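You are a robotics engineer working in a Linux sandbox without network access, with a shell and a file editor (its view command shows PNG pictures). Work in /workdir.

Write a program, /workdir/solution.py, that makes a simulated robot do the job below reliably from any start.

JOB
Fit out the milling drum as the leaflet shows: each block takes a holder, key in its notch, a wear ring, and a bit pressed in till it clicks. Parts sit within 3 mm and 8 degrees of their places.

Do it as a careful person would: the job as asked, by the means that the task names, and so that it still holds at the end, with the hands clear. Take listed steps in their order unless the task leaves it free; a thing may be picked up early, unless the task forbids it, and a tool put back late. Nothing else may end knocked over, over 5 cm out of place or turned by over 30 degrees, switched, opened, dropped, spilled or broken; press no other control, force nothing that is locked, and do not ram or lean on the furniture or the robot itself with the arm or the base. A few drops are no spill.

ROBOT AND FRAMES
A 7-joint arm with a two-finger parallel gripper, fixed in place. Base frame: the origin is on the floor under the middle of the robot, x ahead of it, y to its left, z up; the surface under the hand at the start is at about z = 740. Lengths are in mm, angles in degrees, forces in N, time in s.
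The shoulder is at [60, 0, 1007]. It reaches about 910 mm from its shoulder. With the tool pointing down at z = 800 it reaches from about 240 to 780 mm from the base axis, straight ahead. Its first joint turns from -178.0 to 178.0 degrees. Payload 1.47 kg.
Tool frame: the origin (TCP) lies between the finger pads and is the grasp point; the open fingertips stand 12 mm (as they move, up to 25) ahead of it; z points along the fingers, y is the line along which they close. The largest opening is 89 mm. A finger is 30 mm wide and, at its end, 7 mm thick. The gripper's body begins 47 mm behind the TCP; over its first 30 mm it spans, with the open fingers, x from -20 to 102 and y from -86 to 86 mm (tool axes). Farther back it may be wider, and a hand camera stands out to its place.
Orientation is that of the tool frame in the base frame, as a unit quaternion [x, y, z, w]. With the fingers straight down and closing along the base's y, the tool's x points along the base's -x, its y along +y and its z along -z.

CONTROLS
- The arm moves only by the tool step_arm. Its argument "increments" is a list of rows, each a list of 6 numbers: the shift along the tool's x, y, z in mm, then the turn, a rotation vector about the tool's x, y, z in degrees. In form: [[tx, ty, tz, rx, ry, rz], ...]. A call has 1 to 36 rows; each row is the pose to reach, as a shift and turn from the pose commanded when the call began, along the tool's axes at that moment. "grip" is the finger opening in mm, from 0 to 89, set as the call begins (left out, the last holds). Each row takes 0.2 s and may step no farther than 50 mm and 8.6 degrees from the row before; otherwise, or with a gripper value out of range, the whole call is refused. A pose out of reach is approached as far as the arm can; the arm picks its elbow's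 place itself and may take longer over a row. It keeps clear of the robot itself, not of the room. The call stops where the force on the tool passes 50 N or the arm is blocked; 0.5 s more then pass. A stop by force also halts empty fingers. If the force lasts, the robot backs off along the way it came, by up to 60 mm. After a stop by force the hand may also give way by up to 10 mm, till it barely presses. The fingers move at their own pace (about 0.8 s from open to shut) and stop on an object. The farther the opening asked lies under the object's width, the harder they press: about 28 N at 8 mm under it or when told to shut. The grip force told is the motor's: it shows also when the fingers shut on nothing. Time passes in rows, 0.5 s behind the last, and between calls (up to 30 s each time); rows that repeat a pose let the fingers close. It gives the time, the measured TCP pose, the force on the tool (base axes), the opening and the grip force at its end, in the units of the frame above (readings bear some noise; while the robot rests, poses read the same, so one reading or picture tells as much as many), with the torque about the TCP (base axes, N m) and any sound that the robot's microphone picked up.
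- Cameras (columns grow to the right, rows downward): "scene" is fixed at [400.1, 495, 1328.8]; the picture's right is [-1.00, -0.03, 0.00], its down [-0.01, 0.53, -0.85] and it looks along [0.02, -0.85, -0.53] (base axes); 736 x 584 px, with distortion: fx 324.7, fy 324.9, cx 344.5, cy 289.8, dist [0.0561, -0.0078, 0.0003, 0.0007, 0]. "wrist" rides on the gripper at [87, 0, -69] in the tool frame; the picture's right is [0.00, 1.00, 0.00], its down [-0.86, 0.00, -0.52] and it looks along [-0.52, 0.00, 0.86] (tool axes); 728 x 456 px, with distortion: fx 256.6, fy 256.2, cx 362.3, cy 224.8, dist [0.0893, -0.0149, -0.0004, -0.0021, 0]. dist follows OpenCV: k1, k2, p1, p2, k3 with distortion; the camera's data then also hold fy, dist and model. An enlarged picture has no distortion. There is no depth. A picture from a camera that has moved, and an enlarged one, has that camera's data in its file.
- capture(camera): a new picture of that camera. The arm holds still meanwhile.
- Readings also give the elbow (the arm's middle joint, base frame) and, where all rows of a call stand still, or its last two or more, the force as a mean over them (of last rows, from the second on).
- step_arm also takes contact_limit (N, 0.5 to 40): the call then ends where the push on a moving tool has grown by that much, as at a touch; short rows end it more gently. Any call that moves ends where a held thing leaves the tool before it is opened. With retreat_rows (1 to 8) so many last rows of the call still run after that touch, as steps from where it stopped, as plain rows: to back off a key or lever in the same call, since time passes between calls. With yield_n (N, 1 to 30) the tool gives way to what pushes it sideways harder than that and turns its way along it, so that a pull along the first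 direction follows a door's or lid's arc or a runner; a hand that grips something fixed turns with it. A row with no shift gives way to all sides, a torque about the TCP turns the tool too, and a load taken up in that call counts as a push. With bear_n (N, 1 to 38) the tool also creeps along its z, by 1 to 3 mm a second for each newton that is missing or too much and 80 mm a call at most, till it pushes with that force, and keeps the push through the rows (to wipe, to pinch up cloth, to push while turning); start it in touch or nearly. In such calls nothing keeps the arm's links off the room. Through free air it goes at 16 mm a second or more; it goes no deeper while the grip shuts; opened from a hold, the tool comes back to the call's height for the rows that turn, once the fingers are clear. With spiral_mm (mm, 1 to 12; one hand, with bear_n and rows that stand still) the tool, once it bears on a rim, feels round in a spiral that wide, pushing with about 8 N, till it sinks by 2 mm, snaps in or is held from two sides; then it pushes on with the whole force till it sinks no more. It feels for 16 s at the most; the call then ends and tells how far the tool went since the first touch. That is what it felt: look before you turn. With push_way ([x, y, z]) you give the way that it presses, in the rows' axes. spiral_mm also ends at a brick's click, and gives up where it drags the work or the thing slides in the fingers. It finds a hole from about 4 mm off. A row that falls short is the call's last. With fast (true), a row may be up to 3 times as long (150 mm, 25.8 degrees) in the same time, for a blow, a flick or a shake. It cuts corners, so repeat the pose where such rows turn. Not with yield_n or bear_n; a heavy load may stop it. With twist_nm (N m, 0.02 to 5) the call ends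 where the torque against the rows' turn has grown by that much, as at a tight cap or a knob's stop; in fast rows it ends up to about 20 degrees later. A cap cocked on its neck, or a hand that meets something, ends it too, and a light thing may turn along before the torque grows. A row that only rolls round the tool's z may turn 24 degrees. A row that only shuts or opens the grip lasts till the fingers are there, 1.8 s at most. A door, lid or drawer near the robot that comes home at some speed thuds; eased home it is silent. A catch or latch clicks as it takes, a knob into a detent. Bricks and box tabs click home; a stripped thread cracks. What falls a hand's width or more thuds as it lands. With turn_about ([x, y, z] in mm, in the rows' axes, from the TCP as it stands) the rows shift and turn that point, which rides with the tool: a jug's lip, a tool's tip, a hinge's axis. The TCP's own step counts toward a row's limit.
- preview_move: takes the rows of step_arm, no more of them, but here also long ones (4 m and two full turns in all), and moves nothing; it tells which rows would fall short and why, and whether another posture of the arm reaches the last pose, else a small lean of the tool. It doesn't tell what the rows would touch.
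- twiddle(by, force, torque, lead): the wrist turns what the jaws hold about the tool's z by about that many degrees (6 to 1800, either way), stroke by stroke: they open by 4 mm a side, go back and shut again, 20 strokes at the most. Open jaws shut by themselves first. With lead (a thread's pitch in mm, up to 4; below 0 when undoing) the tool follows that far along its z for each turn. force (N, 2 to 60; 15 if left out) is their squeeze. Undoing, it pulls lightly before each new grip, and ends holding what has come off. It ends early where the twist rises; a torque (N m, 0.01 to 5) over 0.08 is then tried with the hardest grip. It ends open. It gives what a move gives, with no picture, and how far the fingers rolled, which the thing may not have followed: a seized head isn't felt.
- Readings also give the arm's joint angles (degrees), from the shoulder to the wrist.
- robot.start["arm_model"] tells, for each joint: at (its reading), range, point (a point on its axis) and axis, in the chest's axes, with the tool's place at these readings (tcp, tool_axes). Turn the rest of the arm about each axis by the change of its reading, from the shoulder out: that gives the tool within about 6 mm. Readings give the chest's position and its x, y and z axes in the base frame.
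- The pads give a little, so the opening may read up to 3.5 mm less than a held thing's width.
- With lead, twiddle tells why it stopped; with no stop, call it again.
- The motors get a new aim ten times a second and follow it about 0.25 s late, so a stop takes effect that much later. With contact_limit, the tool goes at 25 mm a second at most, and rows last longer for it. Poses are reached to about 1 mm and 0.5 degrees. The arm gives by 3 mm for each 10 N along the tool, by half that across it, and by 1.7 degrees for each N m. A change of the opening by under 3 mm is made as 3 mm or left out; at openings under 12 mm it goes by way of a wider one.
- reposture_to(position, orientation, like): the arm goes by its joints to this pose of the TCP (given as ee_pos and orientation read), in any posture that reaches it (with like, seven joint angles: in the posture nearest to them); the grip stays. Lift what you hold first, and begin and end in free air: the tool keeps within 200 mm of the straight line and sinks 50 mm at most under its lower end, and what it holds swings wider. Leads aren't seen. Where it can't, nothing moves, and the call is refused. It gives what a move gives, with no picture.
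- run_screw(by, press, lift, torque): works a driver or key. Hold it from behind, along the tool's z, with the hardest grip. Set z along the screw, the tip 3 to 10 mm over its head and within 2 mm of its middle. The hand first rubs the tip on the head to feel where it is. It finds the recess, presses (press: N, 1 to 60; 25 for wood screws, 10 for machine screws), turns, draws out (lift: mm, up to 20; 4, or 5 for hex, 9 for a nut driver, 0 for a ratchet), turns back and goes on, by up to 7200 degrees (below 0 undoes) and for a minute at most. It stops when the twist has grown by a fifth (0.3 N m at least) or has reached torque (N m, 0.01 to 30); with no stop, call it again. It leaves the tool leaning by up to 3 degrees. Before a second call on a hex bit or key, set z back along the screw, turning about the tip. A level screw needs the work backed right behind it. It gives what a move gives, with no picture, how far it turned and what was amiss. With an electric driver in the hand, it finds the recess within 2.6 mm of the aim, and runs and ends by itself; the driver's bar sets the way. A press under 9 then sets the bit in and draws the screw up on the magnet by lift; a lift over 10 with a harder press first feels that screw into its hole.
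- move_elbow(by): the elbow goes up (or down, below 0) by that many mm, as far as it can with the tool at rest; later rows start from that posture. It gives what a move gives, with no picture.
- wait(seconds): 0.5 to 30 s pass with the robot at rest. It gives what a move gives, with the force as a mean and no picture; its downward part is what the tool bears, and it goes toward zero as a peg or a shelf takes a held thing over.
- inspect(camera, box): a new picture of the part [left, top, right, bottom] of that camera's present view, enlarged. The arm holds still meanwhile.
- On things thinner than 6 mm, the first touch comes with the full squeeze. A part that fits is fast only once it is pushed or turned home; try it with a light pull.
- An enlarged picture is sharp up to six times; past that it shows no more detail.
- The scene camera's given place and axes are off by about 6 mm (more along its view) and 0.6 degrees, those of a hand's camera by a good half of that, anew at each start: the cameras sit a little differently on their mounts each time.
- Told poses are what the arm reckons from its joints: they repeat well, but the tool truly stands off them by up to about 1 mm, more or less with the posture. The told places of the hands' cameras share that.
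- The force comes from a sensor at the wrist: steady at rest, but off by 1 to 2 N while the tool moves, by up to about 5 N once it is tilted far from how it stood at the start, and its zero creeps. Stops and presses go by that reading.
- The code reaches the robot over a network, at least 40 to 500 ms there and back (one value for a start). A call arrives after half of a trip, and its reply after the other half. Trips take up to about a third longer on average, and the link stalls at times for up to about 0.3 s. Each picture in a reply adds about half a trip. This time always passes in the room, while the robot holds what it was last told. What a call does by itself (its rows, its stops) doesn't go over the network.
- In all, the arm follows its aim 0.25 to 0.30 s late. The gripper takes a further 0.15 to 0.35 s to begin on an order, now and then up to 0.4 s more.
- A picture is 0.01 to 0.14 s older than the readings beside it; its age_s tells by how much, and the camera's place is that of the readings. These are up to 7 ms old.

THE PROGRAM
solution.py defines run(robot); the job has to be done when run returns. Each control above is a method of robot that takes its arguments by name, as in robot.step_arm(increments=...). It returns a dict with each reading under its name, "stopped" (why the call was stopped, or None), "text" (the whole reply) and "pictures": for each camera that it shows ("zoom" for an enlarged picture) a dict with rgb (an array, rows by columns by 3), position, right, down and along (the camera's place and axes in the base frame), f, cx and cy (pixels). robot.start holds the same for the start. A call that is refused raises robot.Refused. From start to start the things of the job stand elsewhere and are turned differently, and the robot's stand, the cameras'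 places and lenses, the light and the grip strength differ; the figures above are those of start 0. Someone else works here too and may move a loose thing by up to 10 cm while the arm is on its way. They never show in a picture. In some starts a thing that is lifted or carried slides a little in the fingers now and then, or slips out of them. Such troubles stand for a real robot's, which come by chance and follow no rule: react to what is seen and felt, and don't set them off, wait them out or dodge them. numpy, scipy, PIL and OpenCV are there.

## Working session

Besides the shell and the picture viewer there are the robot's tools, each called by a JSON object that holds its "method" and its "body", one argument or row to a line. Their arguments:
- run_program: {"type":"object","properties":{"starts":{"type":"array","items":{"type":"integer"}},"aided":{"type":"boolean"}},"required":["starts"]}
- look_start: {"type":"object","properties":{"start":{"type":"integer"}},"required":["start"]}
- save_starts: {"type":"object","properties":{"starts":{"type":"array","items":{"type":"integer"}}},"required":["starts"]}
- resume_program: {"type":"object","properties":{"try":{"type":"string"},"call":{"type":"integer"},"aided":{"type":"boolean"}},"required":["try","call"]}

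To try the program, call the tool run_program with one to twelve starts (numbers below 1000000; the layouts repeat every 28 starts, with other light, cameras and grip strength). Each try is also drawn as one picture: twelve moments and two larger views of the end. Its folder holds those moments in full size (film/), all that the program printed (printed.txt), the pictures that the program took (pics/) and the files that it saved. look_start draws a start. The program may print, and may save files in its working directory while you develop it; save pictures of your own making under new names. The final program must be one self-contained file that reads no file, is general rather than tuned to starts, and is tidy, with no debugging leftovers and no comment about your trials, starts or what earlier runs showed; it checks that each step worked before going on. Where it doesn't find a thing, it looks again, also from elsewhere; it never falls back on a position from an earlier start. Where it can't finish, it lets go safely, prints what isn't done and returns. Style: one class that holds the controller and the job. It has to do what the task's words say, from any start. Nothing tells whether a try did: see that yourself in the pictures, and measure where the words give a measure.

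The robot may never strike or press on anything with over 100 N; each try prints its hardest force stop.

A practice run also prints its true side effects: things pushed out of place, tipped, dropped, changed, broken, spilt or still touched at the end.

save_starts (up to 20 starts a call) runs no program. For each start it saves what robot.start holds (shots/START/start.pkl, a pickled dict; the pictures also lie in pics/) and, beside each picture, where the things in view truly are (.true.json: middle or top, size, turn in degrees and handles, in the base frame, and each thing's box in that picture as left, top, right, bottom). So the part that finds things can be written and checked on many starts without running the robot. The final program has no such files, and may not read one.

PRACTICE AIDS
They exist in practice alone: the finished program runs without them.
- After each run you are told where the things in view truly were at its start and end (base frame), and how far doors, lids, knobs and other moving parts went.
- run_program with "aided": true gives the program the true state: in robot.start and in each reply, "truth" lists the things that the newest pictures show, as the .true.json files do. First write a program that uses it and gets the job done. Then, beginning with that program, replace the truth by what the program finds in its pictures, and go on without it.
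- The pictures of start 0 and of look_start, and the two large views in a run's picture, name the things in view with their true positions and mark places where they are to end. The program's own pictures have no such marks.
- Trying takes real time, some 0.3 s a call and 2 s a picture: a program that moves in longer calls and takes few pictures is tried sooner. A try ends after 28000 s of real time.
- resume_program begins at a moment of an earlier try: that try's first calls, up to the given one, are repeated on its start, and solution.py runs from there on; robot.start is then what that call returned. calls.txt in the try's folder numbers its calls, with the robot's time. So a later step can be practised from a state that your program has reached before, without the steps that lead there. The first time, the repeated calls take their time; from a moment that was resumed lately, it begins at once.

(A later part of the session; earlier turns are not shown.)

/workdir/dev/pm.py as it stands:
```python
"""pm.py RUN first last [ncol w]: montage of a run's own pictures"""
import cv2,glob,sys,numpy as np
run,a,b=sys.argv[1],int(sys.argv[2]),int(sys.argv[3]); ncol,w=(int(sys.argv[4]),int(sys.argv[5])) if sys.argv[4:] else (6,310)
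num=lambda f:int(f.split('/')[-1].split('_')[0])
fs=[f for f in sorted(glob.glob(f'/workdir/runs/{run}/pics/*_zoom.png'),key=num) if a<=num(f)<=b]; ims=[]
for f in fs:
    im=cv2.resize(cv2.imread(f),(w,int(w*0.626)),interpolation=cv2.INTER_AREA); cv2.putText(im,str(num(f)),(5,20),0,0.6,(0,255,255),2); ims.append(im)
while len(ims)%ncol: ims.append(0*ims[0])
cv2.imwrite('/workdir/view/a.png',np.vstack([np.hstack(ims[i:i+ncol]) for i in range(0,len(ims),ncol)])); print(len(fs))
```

{"method": "run_program", "body": {
  "starts": [168,169,170,171,172,173,174,175,176,177,178,179]
}}

```text
start 168: the program ran to its end; ended at 851 s after 524 calls; force stops 0; side effects: none; picture: runs/048_start168/film.png
truly, at the start (base frame, mm): bit holder middle [722.0, 43.0, 781.0], turned 58.0 degrees; wear ring middle [191.0, -320.0, 745.0], turned -93.0 degrees; bit holder middle [710.0, -109.0, 781.0], turned 135.0 degrees; wear ring middle [218.0, -240.0, 745.0], turned 156.0 degrees; bit holder middle [587.0, -277.0, 781.0], turned 86.0 degrees; wear ring middle [104.0, -356.0, 745.0], turned 86.0 degrees; bit holder middle [523.0, -105.0, 791.0], turned 154.0 degrees; wear ring middle [27.0, -432.0, 745.0], turned 142.0 degrees; cutter bit middle [287.0, -175.0, 759.0], turned -174.0 degrees; cutter bit middle [273.0, -529.0, 759.0], turned 49.0 degrees; cutter bit middle [95.0, -616.0, 759.0], turned 126.0 degrees; cutter bit middle [292.0, -750.0, 759.0], turned 178.0 degrees; holder block middle [623.0, 2.0, 758.0], turned -128.0 degrees
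truly, at the end (base frame, mm): bit holder middle [438.0, -240.0, 874.0], turned -135.0 degrees; wear ring middle [369.0, -397.0, 892.0], turned -96.0 degrees; bit holder middle [469.0, -157.0, 879.0], turned -135.0 degrees; wear ring middle [454.0, -142.0, 914.0], turned -88.0 degrees; bit holder middle [375.0, -403.0, 852.0], turned -135.0 degrees; wear ring middle [398.0, -313.0, 903.0], turned 114.0 degrees; bit holder middle [407.0, -322.0, 865.0], turned -135.0 degrees; wear ring middle [426.0, -228.0, 911.0], turned -101.0 degrees; cutter bit middle [423.0, -225.0, 920.0], turned -1.0 degrees; cutter bit middle [395.0, -311.0, 914.0], turned 147.0 degrees; cutter bit middle [368.0, -395.0, 902.0], turned -130.0 degrees; cutter bit middle [450.0, -139.0, 922.0], turned -63.0 degrees; leaflet middle [628.0, -496.0, 873.0], turned -134.0 degrees
Setback: the holder isn't where it was.
Setback: the bit slipped out of the fingers.
The drum is fitted out.

start 169: the program ran to its end; ended at 947 s after 558 calls; force stops 0; side effects: none; picture: runs/048_start169/film.png
truly, at the start (base frame, mm): bit holder middle [273.0, 662.0, 781.0], turned 107.0 degrees; wear ring middle [425.0, 114.0, 745.0], turned -51.0 degrees; bit holder middle [94.0, 672.0, 781.0], turned 69.0 degrees; wear ring middle [669.0, 434.0, 745.0], turned -15.0 degrees; bit holder middle [158.0, 379.0, 781.0], turned 10.0 degrees; wear ring middle [541.0, 101.0, 745.0], turned -40.0 degrees; bit holder middle [340.0, 592.0, 781.0], turned 72.0 degrees; wear ring middle [236.0, 334.0, 745.0], turned -151.0 degrees; cutter bit middle [725.0, 222.0, 759.0], turned -14.0 degrees; cutter bit middle [424.0, 54.0, 759.0], turned 93.0 degrees; cutter bit middle [612.0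, 473.0, 759.0], turned 88.0 degrees; cutter bit middle [521.0, 478.0, 759.0], turned -61.0 degrees
truly, at the end (base frame, mm): bit holder middle [311.0, 438.0, 874.0], turned -45.0 degrees; wear ring middle [213.0, 454.0, 914.0], turned -39.0 degrees; bit holder middle [228.0, 469.0, 879.0], turned -45.0 degrees; wear ring middle [468.0, 369.0, 892.0], turned 92.0 degrees; bit holder middle [393.0, 407.0, 865.0], turned -44.0 degrees; wear ring middle [298.0, 426.0, 911.0], turned -11.0 degrees; bit holder middle [475.0, 375.0, 853.0], turned -44.0 degrees; wear ring middle [383.0, 398.0, 903.0], turned -4.0 degrees; cutter bit middle [381.0, 396.0, 913.0], turned 77.0 degrees; cutter bit middle [466.0, 367.0, 902.0], turned -49.0 degrees; cutter bit middle [296.0, 423.0, 920.0], turned 61.0 degrees; cutter bit middle [210.0, 450.0, 922.0], turned 49.0 degrees; bit block middle [625.0, 281.0, 760.0], turned -35.0 degrees
The drum is fitted out.

start 170: the program ran to its end; ended at 1076 s after 516 calls; force stops 0; side effects: none; picture: runs/048_start170/film.png
truly, at the start (base frame, mm): bit holder middle [619.0, 245.0, 781.0], turned 63.0 degrees; wear ring middle [380.0, -282.0, 745.0], turned -23.0 degrees; bit holder middle [585.0, 365.0, 781.0], turned 78.0 degrees; wear ring middle [458.0, -327.0, 745.0], turned -67.0 degrees; bit holder middle [322.0, 261.0, 781.0], turned -171.0 degrees; wear ring middle [332.0, -10.0, 745.0], turned 91.0 degrees; bit holder middle [599.0, 464.0, 781.0], turned -132.0 degrees; wear ring middle [554.0, -166.0, 745.0], turned 31.0 degrees; cutter bit middle [364.0, -161.0, 759.0], turned 71.0 degrees; cutter bit middle [498.0, -193.0, 759.0], turned -103.0 degrees; cutter bit middle [668.0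, -222.0, 759.0], turned 80.0 degrees; cutter bit middle [494.0, -263.0, 759.0], turned 107.0 degrees; holder block middle [460.0, 435.0, 758.0], turned -90.0 degrees
truly, at the end (base frame, mm): bit holder middle [550.0, -20.0, 852.0], turned -90.0 degrees; wear ring middle [502.0, 60.0, 903.0], turned -24.0 degrees; bit holder middle [479.0, 140.0, 874.0], turned -90.0 degrees; wear ring middle [462.0, 140.0, 911.0], turned -97.0 degrees; bit holder middle [516.0, 60.0, 865.0], turned -90.0 degrees; wear ring middle [422.0, 220.0, 914.0], turned 146.0 degrees; bit holder middle [443.0, 220.0, 879.0], turned -90.0 degrees; wear ring middle [541.0, -20.0, 892.0], turned 167.0 degrees; cutter bit middle [539.0, -20.0, 902.0], turned -86.0 degrees; cutter bit middle [499.0, 60.0, 913.0], turned -67.0 degrees; cutter bit middle [458.0, 140.0, 919.0], turned 58.0 degrees; cutter bit middle [417.0, 220.0, 922.0], turned 28.0 degrees; leaflet middle [822.0, 200.0, 873.0], turned -87.0 degrees
Setback: the bit isn't where it was.
The drum is fitted out.

start 171: the program ran to its end; ended at 1225 s after 623 calls; force stops 0; side effects: none; picture: runs/048_start171/film.png
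truly, at the start (base frame, mm): bit holder middle [575.0, 299.0, 791.0], turned 19.0 degrees; wear ring middle [434.0, -197.0, 745.0], turned -173.0 degrees; bit holder middle [534.0, 549.0, 781.0], turned -178.0 degrees; wear ring middle [640.0, -381.0, 745.0], turned 93.0 degrees; bit holder middle [422.0, 239.0, 781.0], turned 74.0 degrees; wear ring middle [476.0, -356.0, 745.0], turned -74.0 degrees; bit holder middle [775.0, 419.0, 781.0], turned -19.0 degrees; wear ring middle [432.0, -38.0, 745.0], turned -69.0 degrees; cutter bit middle [598.0, -134.0, 759.0], turned -116.0 degrees; cutter bit middle [436.0, -195.0, 763.0], turned 103.0 degrees; cutter bit middle [505.0, -267.0, 759.0], turned -138.0 degrees; cutter bit middle [806.0, -170.0, 759.0], turned -43.0 degrees
truly, at the end (base frame, mm): bit holder middle [651.0, -20.0, 853.0], turned -89.0 degrees; wear ring middle [522.0, 220.0, 914.0], turned -43.0 degrees; bit holder middle [543.0, 220.0, 879.0], turned -90.0 degrees; wear ring middle [562.0, 140.0, 911.0], turned 38.0 degrees; bit holder middle [616.0, 60.0, 865.0], turned -91.0 degrees; wear ring middle [602.0, 60.0, 903.0], turned 120.0 degrees; bit holder middle [579.0, 140.0, 874.0], turned -91.0 degrees; wear ring middle [641.0, -20.0, 892.0], turned -111.0 degrees; cutter bit middle [558.0, 140.0, 920.0], turned -167.0 degrees; cutter bit middle [640.0, -20.0, 902.0], turned -59.0 degrees; cutter bit middle [599.0, 60.0, 913.0], turned 51.0 degrees; cutter bit middle [517.0, 220.0, 922.0], turned 99.0 degrees; leaflet middle [916.0, 90.0, 873.0], turned -83.0 degrees; bit block middle [640.0, -235.0, 760.0], turned -90.0 degrees
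Setback: the holder isn't where it was.
The drum is fitted out.

start 172: the program ran to its end; ended at 955 s after 491 calls; force stops 0; side effects: none; picture: runs/048_start172/film.png
truly, at the start (base frame, mm): bit holder middle [425.0, 558.0, 781.0], turned -103.0 degrees; wear ring middle [403.0, -261.0, 745.0], turned -173.0 degrees; bit holder middle [326.0, 416.0, 781.0], turned -21.0 degrees; wear ring middle [663.0, -333.0, 745.0], turned 138.0 degrees; bit holder middle [352.0, 289.0, 781.0], turned 40.0 degrees; wear ring middle [420.0, -348.0, 745.0], turned 97.0 degrees; bit holder middle [590.0, 340.0, 781.0], turned 3.0 degrees; wear ring middle [316.0, -58.0, 745.0], turned -112.0 degrees; cutter bit middle [664.0, -156.0, 759.0], turned 112.0 degrees; cutter bit middle [361.0, -195.0, 759.0], turned -119.0 degrees; cutter bit middle [301.0, -318.0, 759.0], turned -16.0 degrees; cutter bit middle [274.0, -159.0, 759.0], turned 60.0 degrees; bit block middle [540.0, -235.0, 760.0], turned -90.0 degrees
truly, at the end (base frame, mm): bit holder middle [443.0, 220.0, 879.0], turned -89.0 degrees; wear ring middle [542.0, -20.0, 892.0], turned -39.0 degrees; bit holder middle [479.0, 140.0, 874.0], turned -90.0 degrees; wear ring middle [462.0, 140.0, 911.0], turned -29.0 degrees; bit holder middle [516.0, 60.0, 865.0], turned -90.0 degrees; wear ring middle [502.0, 60.0, 903.0], turned 125.0 degrees; bit holder middle [551.0, -20.0, 853.0], turned -89.0 degrees; wear ring middle [422.0, 220.0, 914.0], turned -26.0 degrees; cutter bit middle [540.0, -19.0, 902.0], turned -49.0 degrees; cutter bit middle [499.0, 60.0, 913.0], turned 4.0 degrees; cutter bit middle [458.0, 140.0, 919.0], turned -8.0 degrees; cutter bit middle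 [417.0, 220.0, 923.0], turned -7.0 degrees; leaflet middle [742.0, 168.0, 873.0], turned -89.0 degrees; bit block middle [540.0, -235.0, 760.0], turned -90.0 degrees
The drum is fitted out.

start 173: the program ran to its end; ended at 826 s after 527 calls; force stops 0; side effects: none; picture: runs/048_start173/film.png
truly, at the start (base frame, mm): bit holder middle [434.0, 547.0, 791.0], turned -93.0 degrees; wear ring middle [342.0, 109.0, 745.0], turned 5.0 degrees; bit holder middle [405.0, 797.0, 781.0], turned 45.0 degrees; wear ring middle [260.0, 52.0, 745.0], turned 72.0 degrees; bit holder middle [308.0, 458.0, 781.0], turned -98.0 degrees; wear ring middle [349.0, -52.0, 745.0], turned -59.0 degrees; bit holder middle [260.0, 668.0, 781.0], turned -105.0 degrees; wear ring middle [449.0, -60.0, 745.0], turned -48.0 degrees; cutter bit middle [291.0, -89.0, 759.0], turned 46.0 degrees; cutter bit middle [581.0, 154.0, 759.0], turned 86.0 degrees; cutter bit middle [229.0, -45.0, 759.0], turned 92.0 degrees; cutter bit middle [598.0, 223.0, 759.0], turned -8.0 degrees
truly, at the end (base frame, mm): bit holder middle [466.0, 310.0, 865.0], turned -91.0 degrees; wear ring middle [412.0, 390.0, 911.0], turned 68.0 degrees; bit holder middle [393.0, 470.0, 879.0], turned -91.0 degrees; wear ring middle [372.0, 470.0, 914.0], turned 59.0 degrees; bit holder middle [501.0, 230.0, 853.0], turned -90.0 degrees; wear ring middle [452.0, 310.0, 903.0], turned -98.0 degrees; bit holder middle [430.0, 390.0, 874.0], turned -90.0 degrees; wear ring middle [491.0, 230.0, 892.0], turned -78.0 degrees; cutter bit middle [490.0, 230.0, 902.0], turned 56.0 degrees; cutter bit middle [449.0, 310.0, 913.0], turned -17.0 degrees; cutter bit middle [408.0, 390.0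, 920.0], turned -11.0 degrees; cutter bit middle [367.0, 470.0, 922.0], turned 6.0 degrees; bit block middle [505.0, 59.0, 760.0], turned -83.0 degrees; leaflet middle [777.0, 307.0, 873.0], turned -92.0 degrees
Setback: the holder slipped out of the fingers.
The drum is fitted out.

start 174: the program ran to its end; ended at 1010 s after 560 calls; force stops 0; side effects: none; picture: runs/048_start174/film.png
truly, at the start (base frame, mm): bit holder middle [53.0, 458.0, 781.0], turned -92.0 degrees; wear ring middle [646.0, 140.0, 745.0], turned 179.0 degrees; bit holder middle [166.0, 697.0, 781.0], turned -132.0 degrees; wear ring middle [406.0, 119.0, 745.0], turned 21.0 degrees; bit holder middle [89.0, 539.0, 781.0], turned 18.0 degrees; wear ring middle [547.0, 66.0, 745.0], turned 132.0 degrees; bit holder middle [-6.0, 787.0, 781.0], turned -27.0 degrees; wear ring middle [301.0, 289.0, 745.0], turned 31.0 degrees; cutter bit middle [585.0, 400.0, 759.0], turned 48.0 degrees; cutter bit middle [458.0, 268.0, 759.0], turned 34.0 degrees; cutter bit middle [642.0, 138.0, 763.0], turned -110.0 degrees; cutter bit middle [492.0, 455.0, 759.0], turned -38.0 degrees
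truly, at the end (base frame, mm): bit holder middle [275.0, 473.0, 874.0], turned -45.0 degrees; wear ring middle [178.0, 489.0, 914.0], turned -105.0 degrees; bit holder middle [357.0, 442.0, 865.0], turned -45.0 degrees; wear ring middle [348.0, 433.0, 903.0], turned 21.0 degrees; bit holder middle [439.0, 411.0, 852.0], turned -45.0 degrees; wear ring middle [263.0, 461.0, 911.0], turned -141.0 degrees; bit holder middle [193.0, 504.0, 879.0], turned -46.0 degrees; wear ring middle [432.0, 404.0, 892.0], turned 93.0 degrees; cutter bit middle [346.0, 431.0, 912.0], turned 41.0 degrees; cutter bit middle [260.0, 458.0, 919.0], turned 47.0 degrees; cutter bit middle [431.0, 403.0, 902.0], turned -17.0 degrees; cutter bit middle [174.0, 486.0, 922.0], turned -34.0 degrees
The drum is fitted out.

start 175: the program ran to its end; ended at 1174 s after 743 calls; force stops 0; side effects: none; picture: runs/048_start175/film.png
truly, at the start (base frame, mm): bit holder middle [581.0, 280.0, 781.0], turned 175.0 degrees; wear ring middle [456.0, -425.0, 745.0], turned -32.0 degrees; bit holder middle [439.0, 383.0, 781.0], turned 77.0 degrees; wear ring middle [713.0, -134.0, 745.0], turned -174.0 degrees; bit holder middle [494.0, 492.0, 781.0], turned 112.0 degrees; wear ring middle [754.0, -385.0, 745.0], turned -12.0 degrees; bit holder middle [388.0, 186.0, 781.0], turned 98.0 degrees; wear ring middle [487.0, -306.0, 745.0], turned 67.0 degrees; cutter bit middle [400.0, -350.0, 759.0], turned 36.0 degrees; cutter bit middle [406.0, -420.0, 759.0], turned 121.0 degrees; cutter bit middle [397.0, -122.0, 759.0], turned -66.0 degrees; cutter bit middle [792.0, -30.0, 759.0], turned 154.0 degrees
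truly, at the end (base frame, mm): bit holder middle [579.0, 90.0, 874.0], turned -90.0 degrees; wear ring middle [562.0, 90.0, 911.0], turned 29.0 degrees; bit holder middle [651.0, -70.0, 853.0], turned -90.0 degrees; wear ring middle [642.0, -70.0, 892.0], turned 141.0 degrees; bit holder middle [616.0, 10.0, 865.0], turned -89.0 degrees; wear ring middle [522.0, 170.0, 914.0], turned 167.0 degrees; bit holder middle [543.0, 170.0, 879.0], turned -90.0 degrees; wear ring middle [602.0, 10.0, 904.0], turned -30.0 degrees; cutter bit middle [558.0, 90.0, 920.0], turned -83.0 degrees; cutter bit middle [599.0, 10.0, 913.0], turned -55.0 degrees; cutter bit middle [517.0, 170.0, 922.0], turned 6.0 degrees; cutter bit middle [640.0, -70.0, 902.0], turned -82.0 degrees; leaflet middle [936.0, 26.0, 873.0], turned -93.0 degrees; bit block middle [640.0, -285.0, 760.0], turned -90.0 degrees
Setback: the holder slipped out of the fingers.
Setback: the holder slipped out of the fingers.
Setback: the fingers didn't get a true hold of the holder.
Setback: the fingers didn't get a true hold of the holder.
Setback: the fingers didn't get a true hold of the holder.
Setback: the ring slipped out of the fingers.
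The drum is fitted out.

start 176: the program ran to its end; ended at 870 s after 462 calls; force stops 0; side effects: none; picture: runs/048_start176/film.png
truly, at the start (base frame, mm): bit holder middle [336.0, 166.0, 781.0], turned 92.0 degrees; wear ring middle [486.0, -334.0, 745.0], turned -178.0 degrees; bit holder middle [394.0, 324.0, 781.0], turned 45.0 degrees; wear ring middle [405.0, -140.0, 745.0], turned 125.0 degrees; bit holder middle [508.0, 242.0, 791.0], turned -101.0 degrees; wear ring middle [417.0, 40.0, 745.0], turned -143.0 degrees; bit holder middle [403.0, 488.0, 781.0], turned -128.0 degrees; wear ring middle [688.0, -32.0, 745.0], turned 83.0 degrees; cutter bit middle [594.0, -139.0, 799.0], turned 58.0 degrees; cutter bit middle [681.0, 24.0, 759.0], turned 6.0 degrees; cutter bit middle [427.0, -236.0, 759.0], turned -112.0 degrees; cutter bit middle [609.0, -403.0, 759.0], turned -143.0 degrees
truly, at the end (base frame, mm): bit holder middle [566.0, 10.0, 865.0], turned -90.0 degrees; wear ring middle [512.0, 90.0, 911.0], turned -175.0 degrees; bit holder middle [529.0, 90.0, 874.0], turned -90.0 degrees; wear ring middle [552.0, 10.0, 903.0], turned -127.0 degrees; bit holder middle [600.0, -70.0, 852.0], turned -90.0 degrees; wear ring middle [472.0, 170.0, 914.0], turned 27.0 degrees; bit holder middle [493.0, 170.0, 879.0], turned -90.0 degrees; wear ring middle [591.0, -70.0, 892.0], turned 69.0 degrees; cutter bit middle [589.0, -70.0, 902.0], turned 139.0 degrees; cutter bit middle [467.0, 170.0, 922.0], turned -13.0 degrees; cutter bit middle [549.0, 10.0, 913.0], turned 42.0 degrees; cutter bit middle [508.0, 90.0, 920.0], turned 36.0 degrees; leaflet middle [870.0, -7.0, 873.0], turned -90.0 degrees; bit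 block middle [590.0, -285.0, 760.0], turned -90.0 degrees
The drum is fitted out.

start 177: the program ran to its end; ended at 1119 s after 626 calls; force stops 0; side effects: none; picture: runs/048_start177/film.png
truly, at the start (base frame, mm): bit holder middle [868.0, 13.0, 781.0], turned 170.0 degrees; wear ring middle [243.0, -433.0, 745.0], turned 30.0 degrees; bit holder middle [657.0, 51.0, 781.0], turned 134.0 degrees; wear ring middle [494.0, -515.0, 745.0], turned 35.0 degrees; bit holder middle [804.0, -190.0, 781.0], turned -140.0 degrees; wear ring middle [130.0, -606.0, 745.0], turned 139.0 degrees; bit holder middle [500.0, -63.0, 781.0], turned -3.0 degrees; wear ring middle [380.0, -262.0, 745.0], turned 64.0 degrees; cutter bit middle [371.0, -716.0, 759.0], turned 125.0 degrees; cutter bit middle [164.0, -457.0, 759.0], turned -160.0 degrees; cutter bit middle [318.0, -472.0, 759.0], turned 152.0 degrees; cutter bit middle [277.0, -322.0, 759.0], turned 110.0 degrees
truly, at the end (base frame, mm): bit holder middle [575.0, -193.0, 879.0], turned -134.0 degrees; wear ring middle [475.0, -433.0, 892.0], turned -60.0 degrees; bit holder middle [544.0, -275.0, 874.0], turned -135.0 degrees; wear ring middle [560.0, -178.0, 914.0], turned -134.0 degrees; bit holder middle [513.0, -358.0, 865.0], turned -134.0 degrees; wear ring middle [504.0, -348.0, 903.0], turned -169.0 degrees; bit holder middle [481.0, -439.0, 853.0], turned -135.0 degrees; wear ring middle [532.0, -263.0, 911.0], turned -129.0 degrees; cutter bit middle [501.0, -346.0, 912.0], turned 172.0 degrees; cutter bit middle [474.0, -431.0, 902.0], turned -123.0 degrees; cutter bit middle [556.0, -175.0, 923.0], turned 37.0 degrees; cutter bit middle [529.0, -260.0, 920.0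], turned -83.0 degrees; leaflet middle [771.0, -510.0, 873.0], turned -149.0 degrees; bit block middle [322.0, -583.0, 760.0], turned -135.0 degrees
Setback: the fingers didn't get a true hold of the ring.
Setback: the ring isn't where it was.
Setback: the ring slipped out of the fingers.
Setback: the bit slipped out of the fingers.
The drum is fitted out.

start 178: the program ran to its end; ended at 780 s after 504 calls; force stops 0; side effects: none; picture: runs/048_start178/film.png
truly, at the start (base frame, mm): bit holder middle [528.0, 567.0, 781.0], turned 108.0 degrees; wear ring middle [723.0, -51.0, 745.0], turned 131.0 degrees; bit holder middle [435.0, 363.0, 781.0], turned 75.0 degrees; wear ring middle [488.0, -296.0, 745.0], turned 166.0 degrees; bit holder middle [673.0, 479.0, 781.0], turned -52.0 degrees; wear ring middle [475.0, -210.0, 745.0], turned 61.0 degrees; bit holder middle [391.0, 148.0, 781.0], turned -42.0 degrees; wear ring middle [496.0, -141.0, 745.0], turned -144.0 degrees; cutter bit middle [423.0, 54.0, 759.0], turned -62.0 degrees; cutter bit middle [376.0, -166.0, 759.0], turned 147.0 degrees; cutter bit middle [427.0, -42.0, 759.0], turned -66.0 degrees; cutter bit middle [369.0, -310.0, 759.0], turned 55.0 degrees
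truly, at the end (base frame, mm): bit holder middle [543.0, 220.0, 879.0], turned -90.0 degrees; wear ring middle [522.0, 220.0, 914.0], turned 126.0 degrees; bit holder middle [616.0, 60.0, 865.0], turned -90.0 degrees; wear ring middle [562.0, 140.0, 911.0], turned -61.0 degrees; bit holder middle [579.0, 140.0, 874.0], turned -90.0 degrees; wear ring middle [602.0, 60.0, 903.0], turned 151.0 degrees; bit holder middle [651.0, -20.0, 853.0], turned -90.0 degrees; wear ring middle [641.0, -20.0, 892.0], turned 171.0 degrees; cutter bit middle [558.0, 140.0, 919.0], turned 7.0 degrees; cutter bit middle [599.0, 60.0, 913.0], turned 41.0 degrees; cutter bit middle [517.0, 220.0, 922.0], turned 51.0 degrees; cutter bit middle [639.0, -20.0, 902.0], turned -147.0 degrees; leaflet middle [920.0, -20.0, 873.0], turned -89.0 degrees; bit block middle [640.0, -235.0, 760.0], turned -90.0 degrees
Setback: the bit isn't where it was.
The drum is fitted out.

start 179: the program ran to its end; ended at 847 s after 543 calls; force stops 0; side effects: none; picture: runs/048_start179/film.png
truly, at the start (base frame, mm): bit holder middle [282.0, 210.0, 781.0], turned 173.0 degrees; wear ring middle [614.0, -119.0, 745.0], turned -125.0 degrees; bit holder middle [286.0, 467.0, 781.0], turned -93.0 degrees; wear ring middle [579.0, -396.0, 745.0], turned -140.0 degrees; bit holder middle [439.0, 306.0, 772.0], turned 51.0 degrees; wear ring middle [456.0, -375.0, 745.0], turned -3.0 degrees; bit holder middle [570.0, 259.0, 781.0], turned 176.0 degrees; wear ring middle [260.0, -87.0, 745.0], turned -68.0 degrees; cutter bit middle [285.0, 30.0, 759.0], turned -179.0 degrees; cutter bit middle [283.0, -312.0, 759.0], turned 47.0 degrees; cutter bit middle [331.0,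 -236.0, 759.0], turned -138.0 degrees; cutter bit middle [501.0, -123.0, 762.0], turned -42.0 degrees; holder block middle [481.0, 434.0, 758.0], turned -85.0 degrees
truly, at the end (base frame, mm): bit holder middle [429.0, 140.0, 874.0], turned -90.0 degrees; wear ring middle [492.0, -20.0, 892.0], turned -139.0 degrees; bit holder middle [466.0, 60.0, 865.0], turned -90.0 degrees; wear ring middle [412.0, 140.0, 911.0], turned 140.0 degrees; bit holder middle [393.0, 220.0, 879.0], turned -90.0 degrees; wear ring middle [452.0, 60.0, 903.0], turned 102.0 degrees; bit holder middle [501.0, -20.0, 853.0], turned -90.0 degrees; wear ring middle [372.0, 220.0, 914.0], turned 78.0 degrees; cutter bit middle [366.0, 220.0, 922.0], turned 10.0 degrees; cutter bit middle [490.0, -20.0, 902.0], turned -50.0 degrees; cutter bit middle [408.0, 140.0, 919.0], turned 22.0 degrees; cutter bit middle [449.0, 60.0, 912.0], turned 50.0 degrees; leaflet middle [780.0, 56.0, 873.0], turned -83.0 degrees; bit block middle [490.0, -235.0, 760.0], turned -90.0 degrees
Setback: the ring isn't in its seat.
The drum is fitted out.
```

```bash
cd /workdir; python3 dev/pm.py 048_start175 44 400 9 210
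```

```text
73
```

View /workdir/view/a.png

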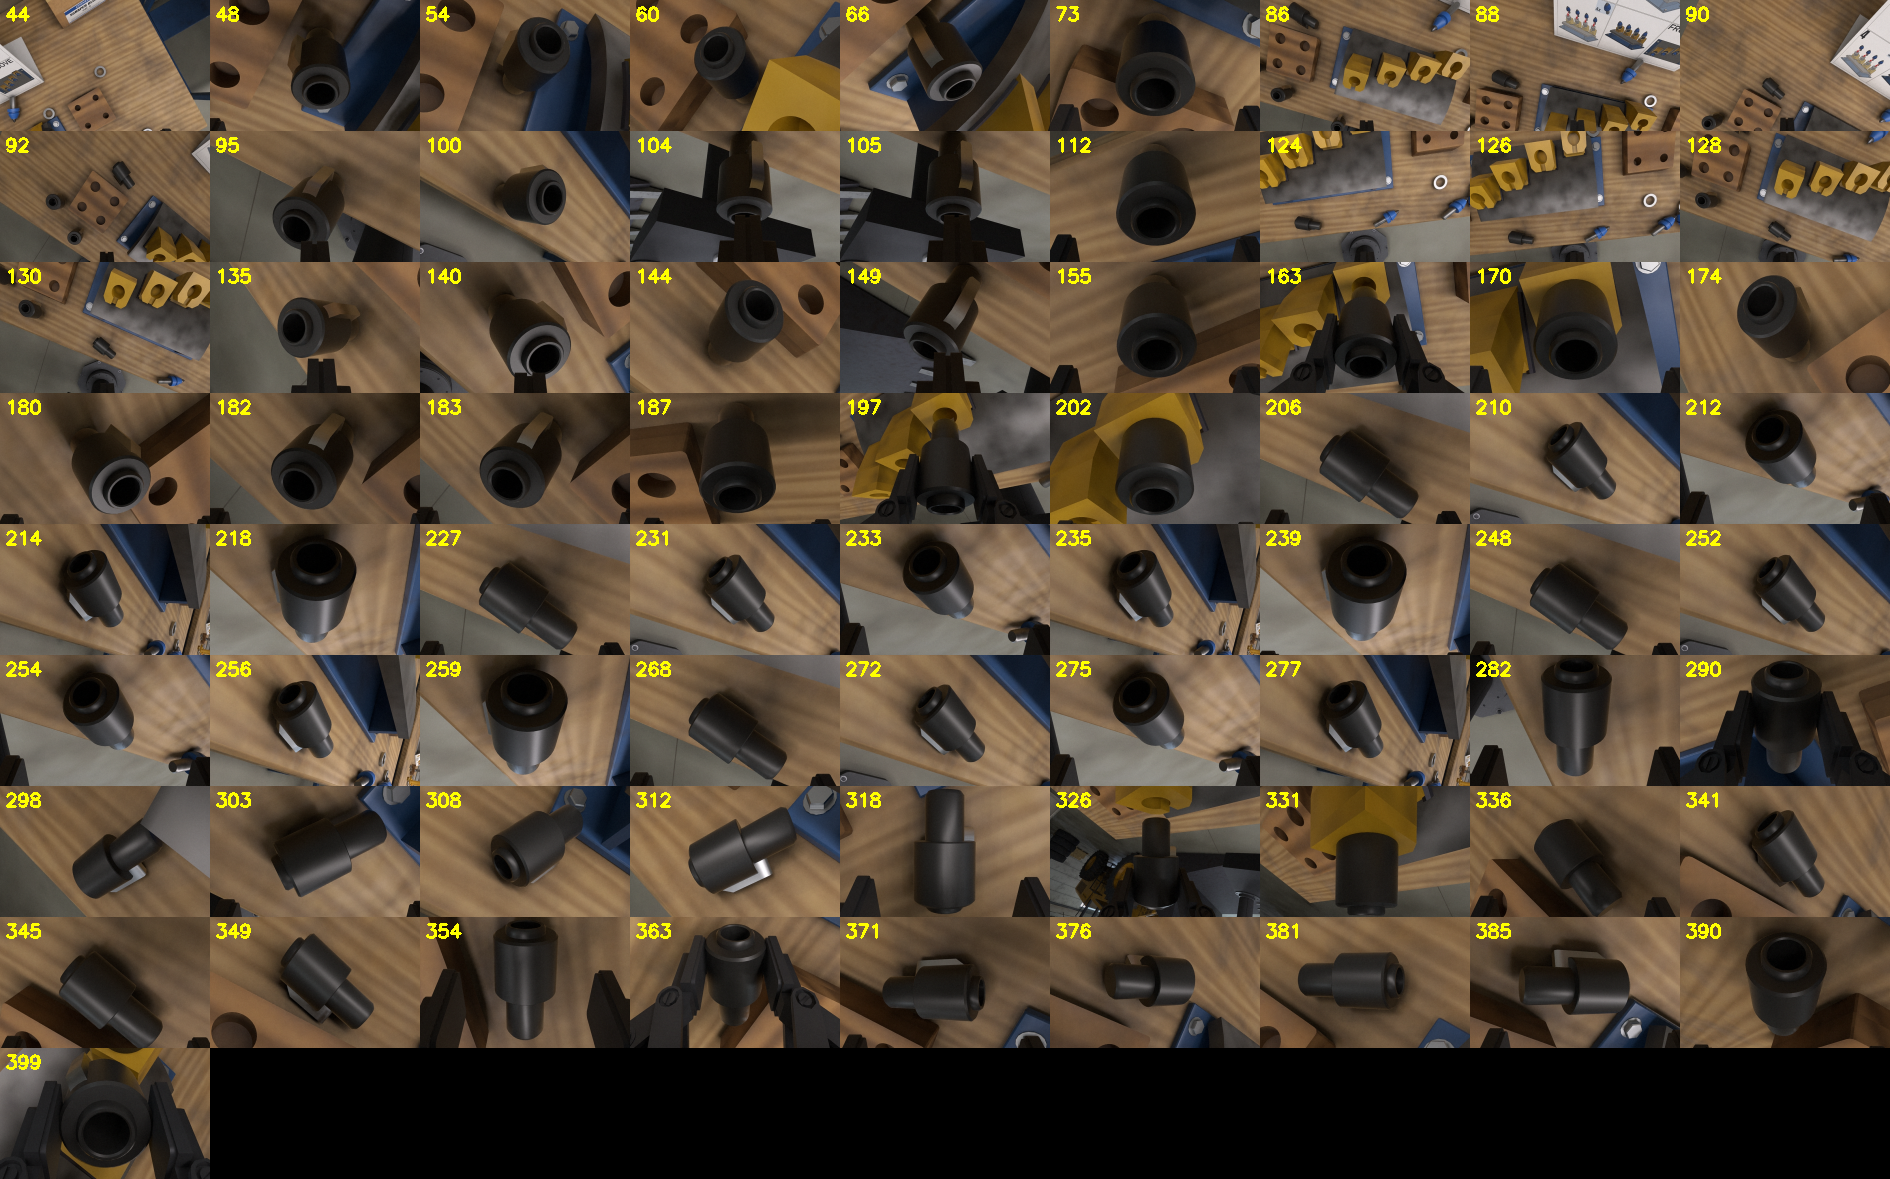

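```bash
cd /workdir; python3 dev/pm.py 048_start179 195 400 8 236
```

```text
44
```

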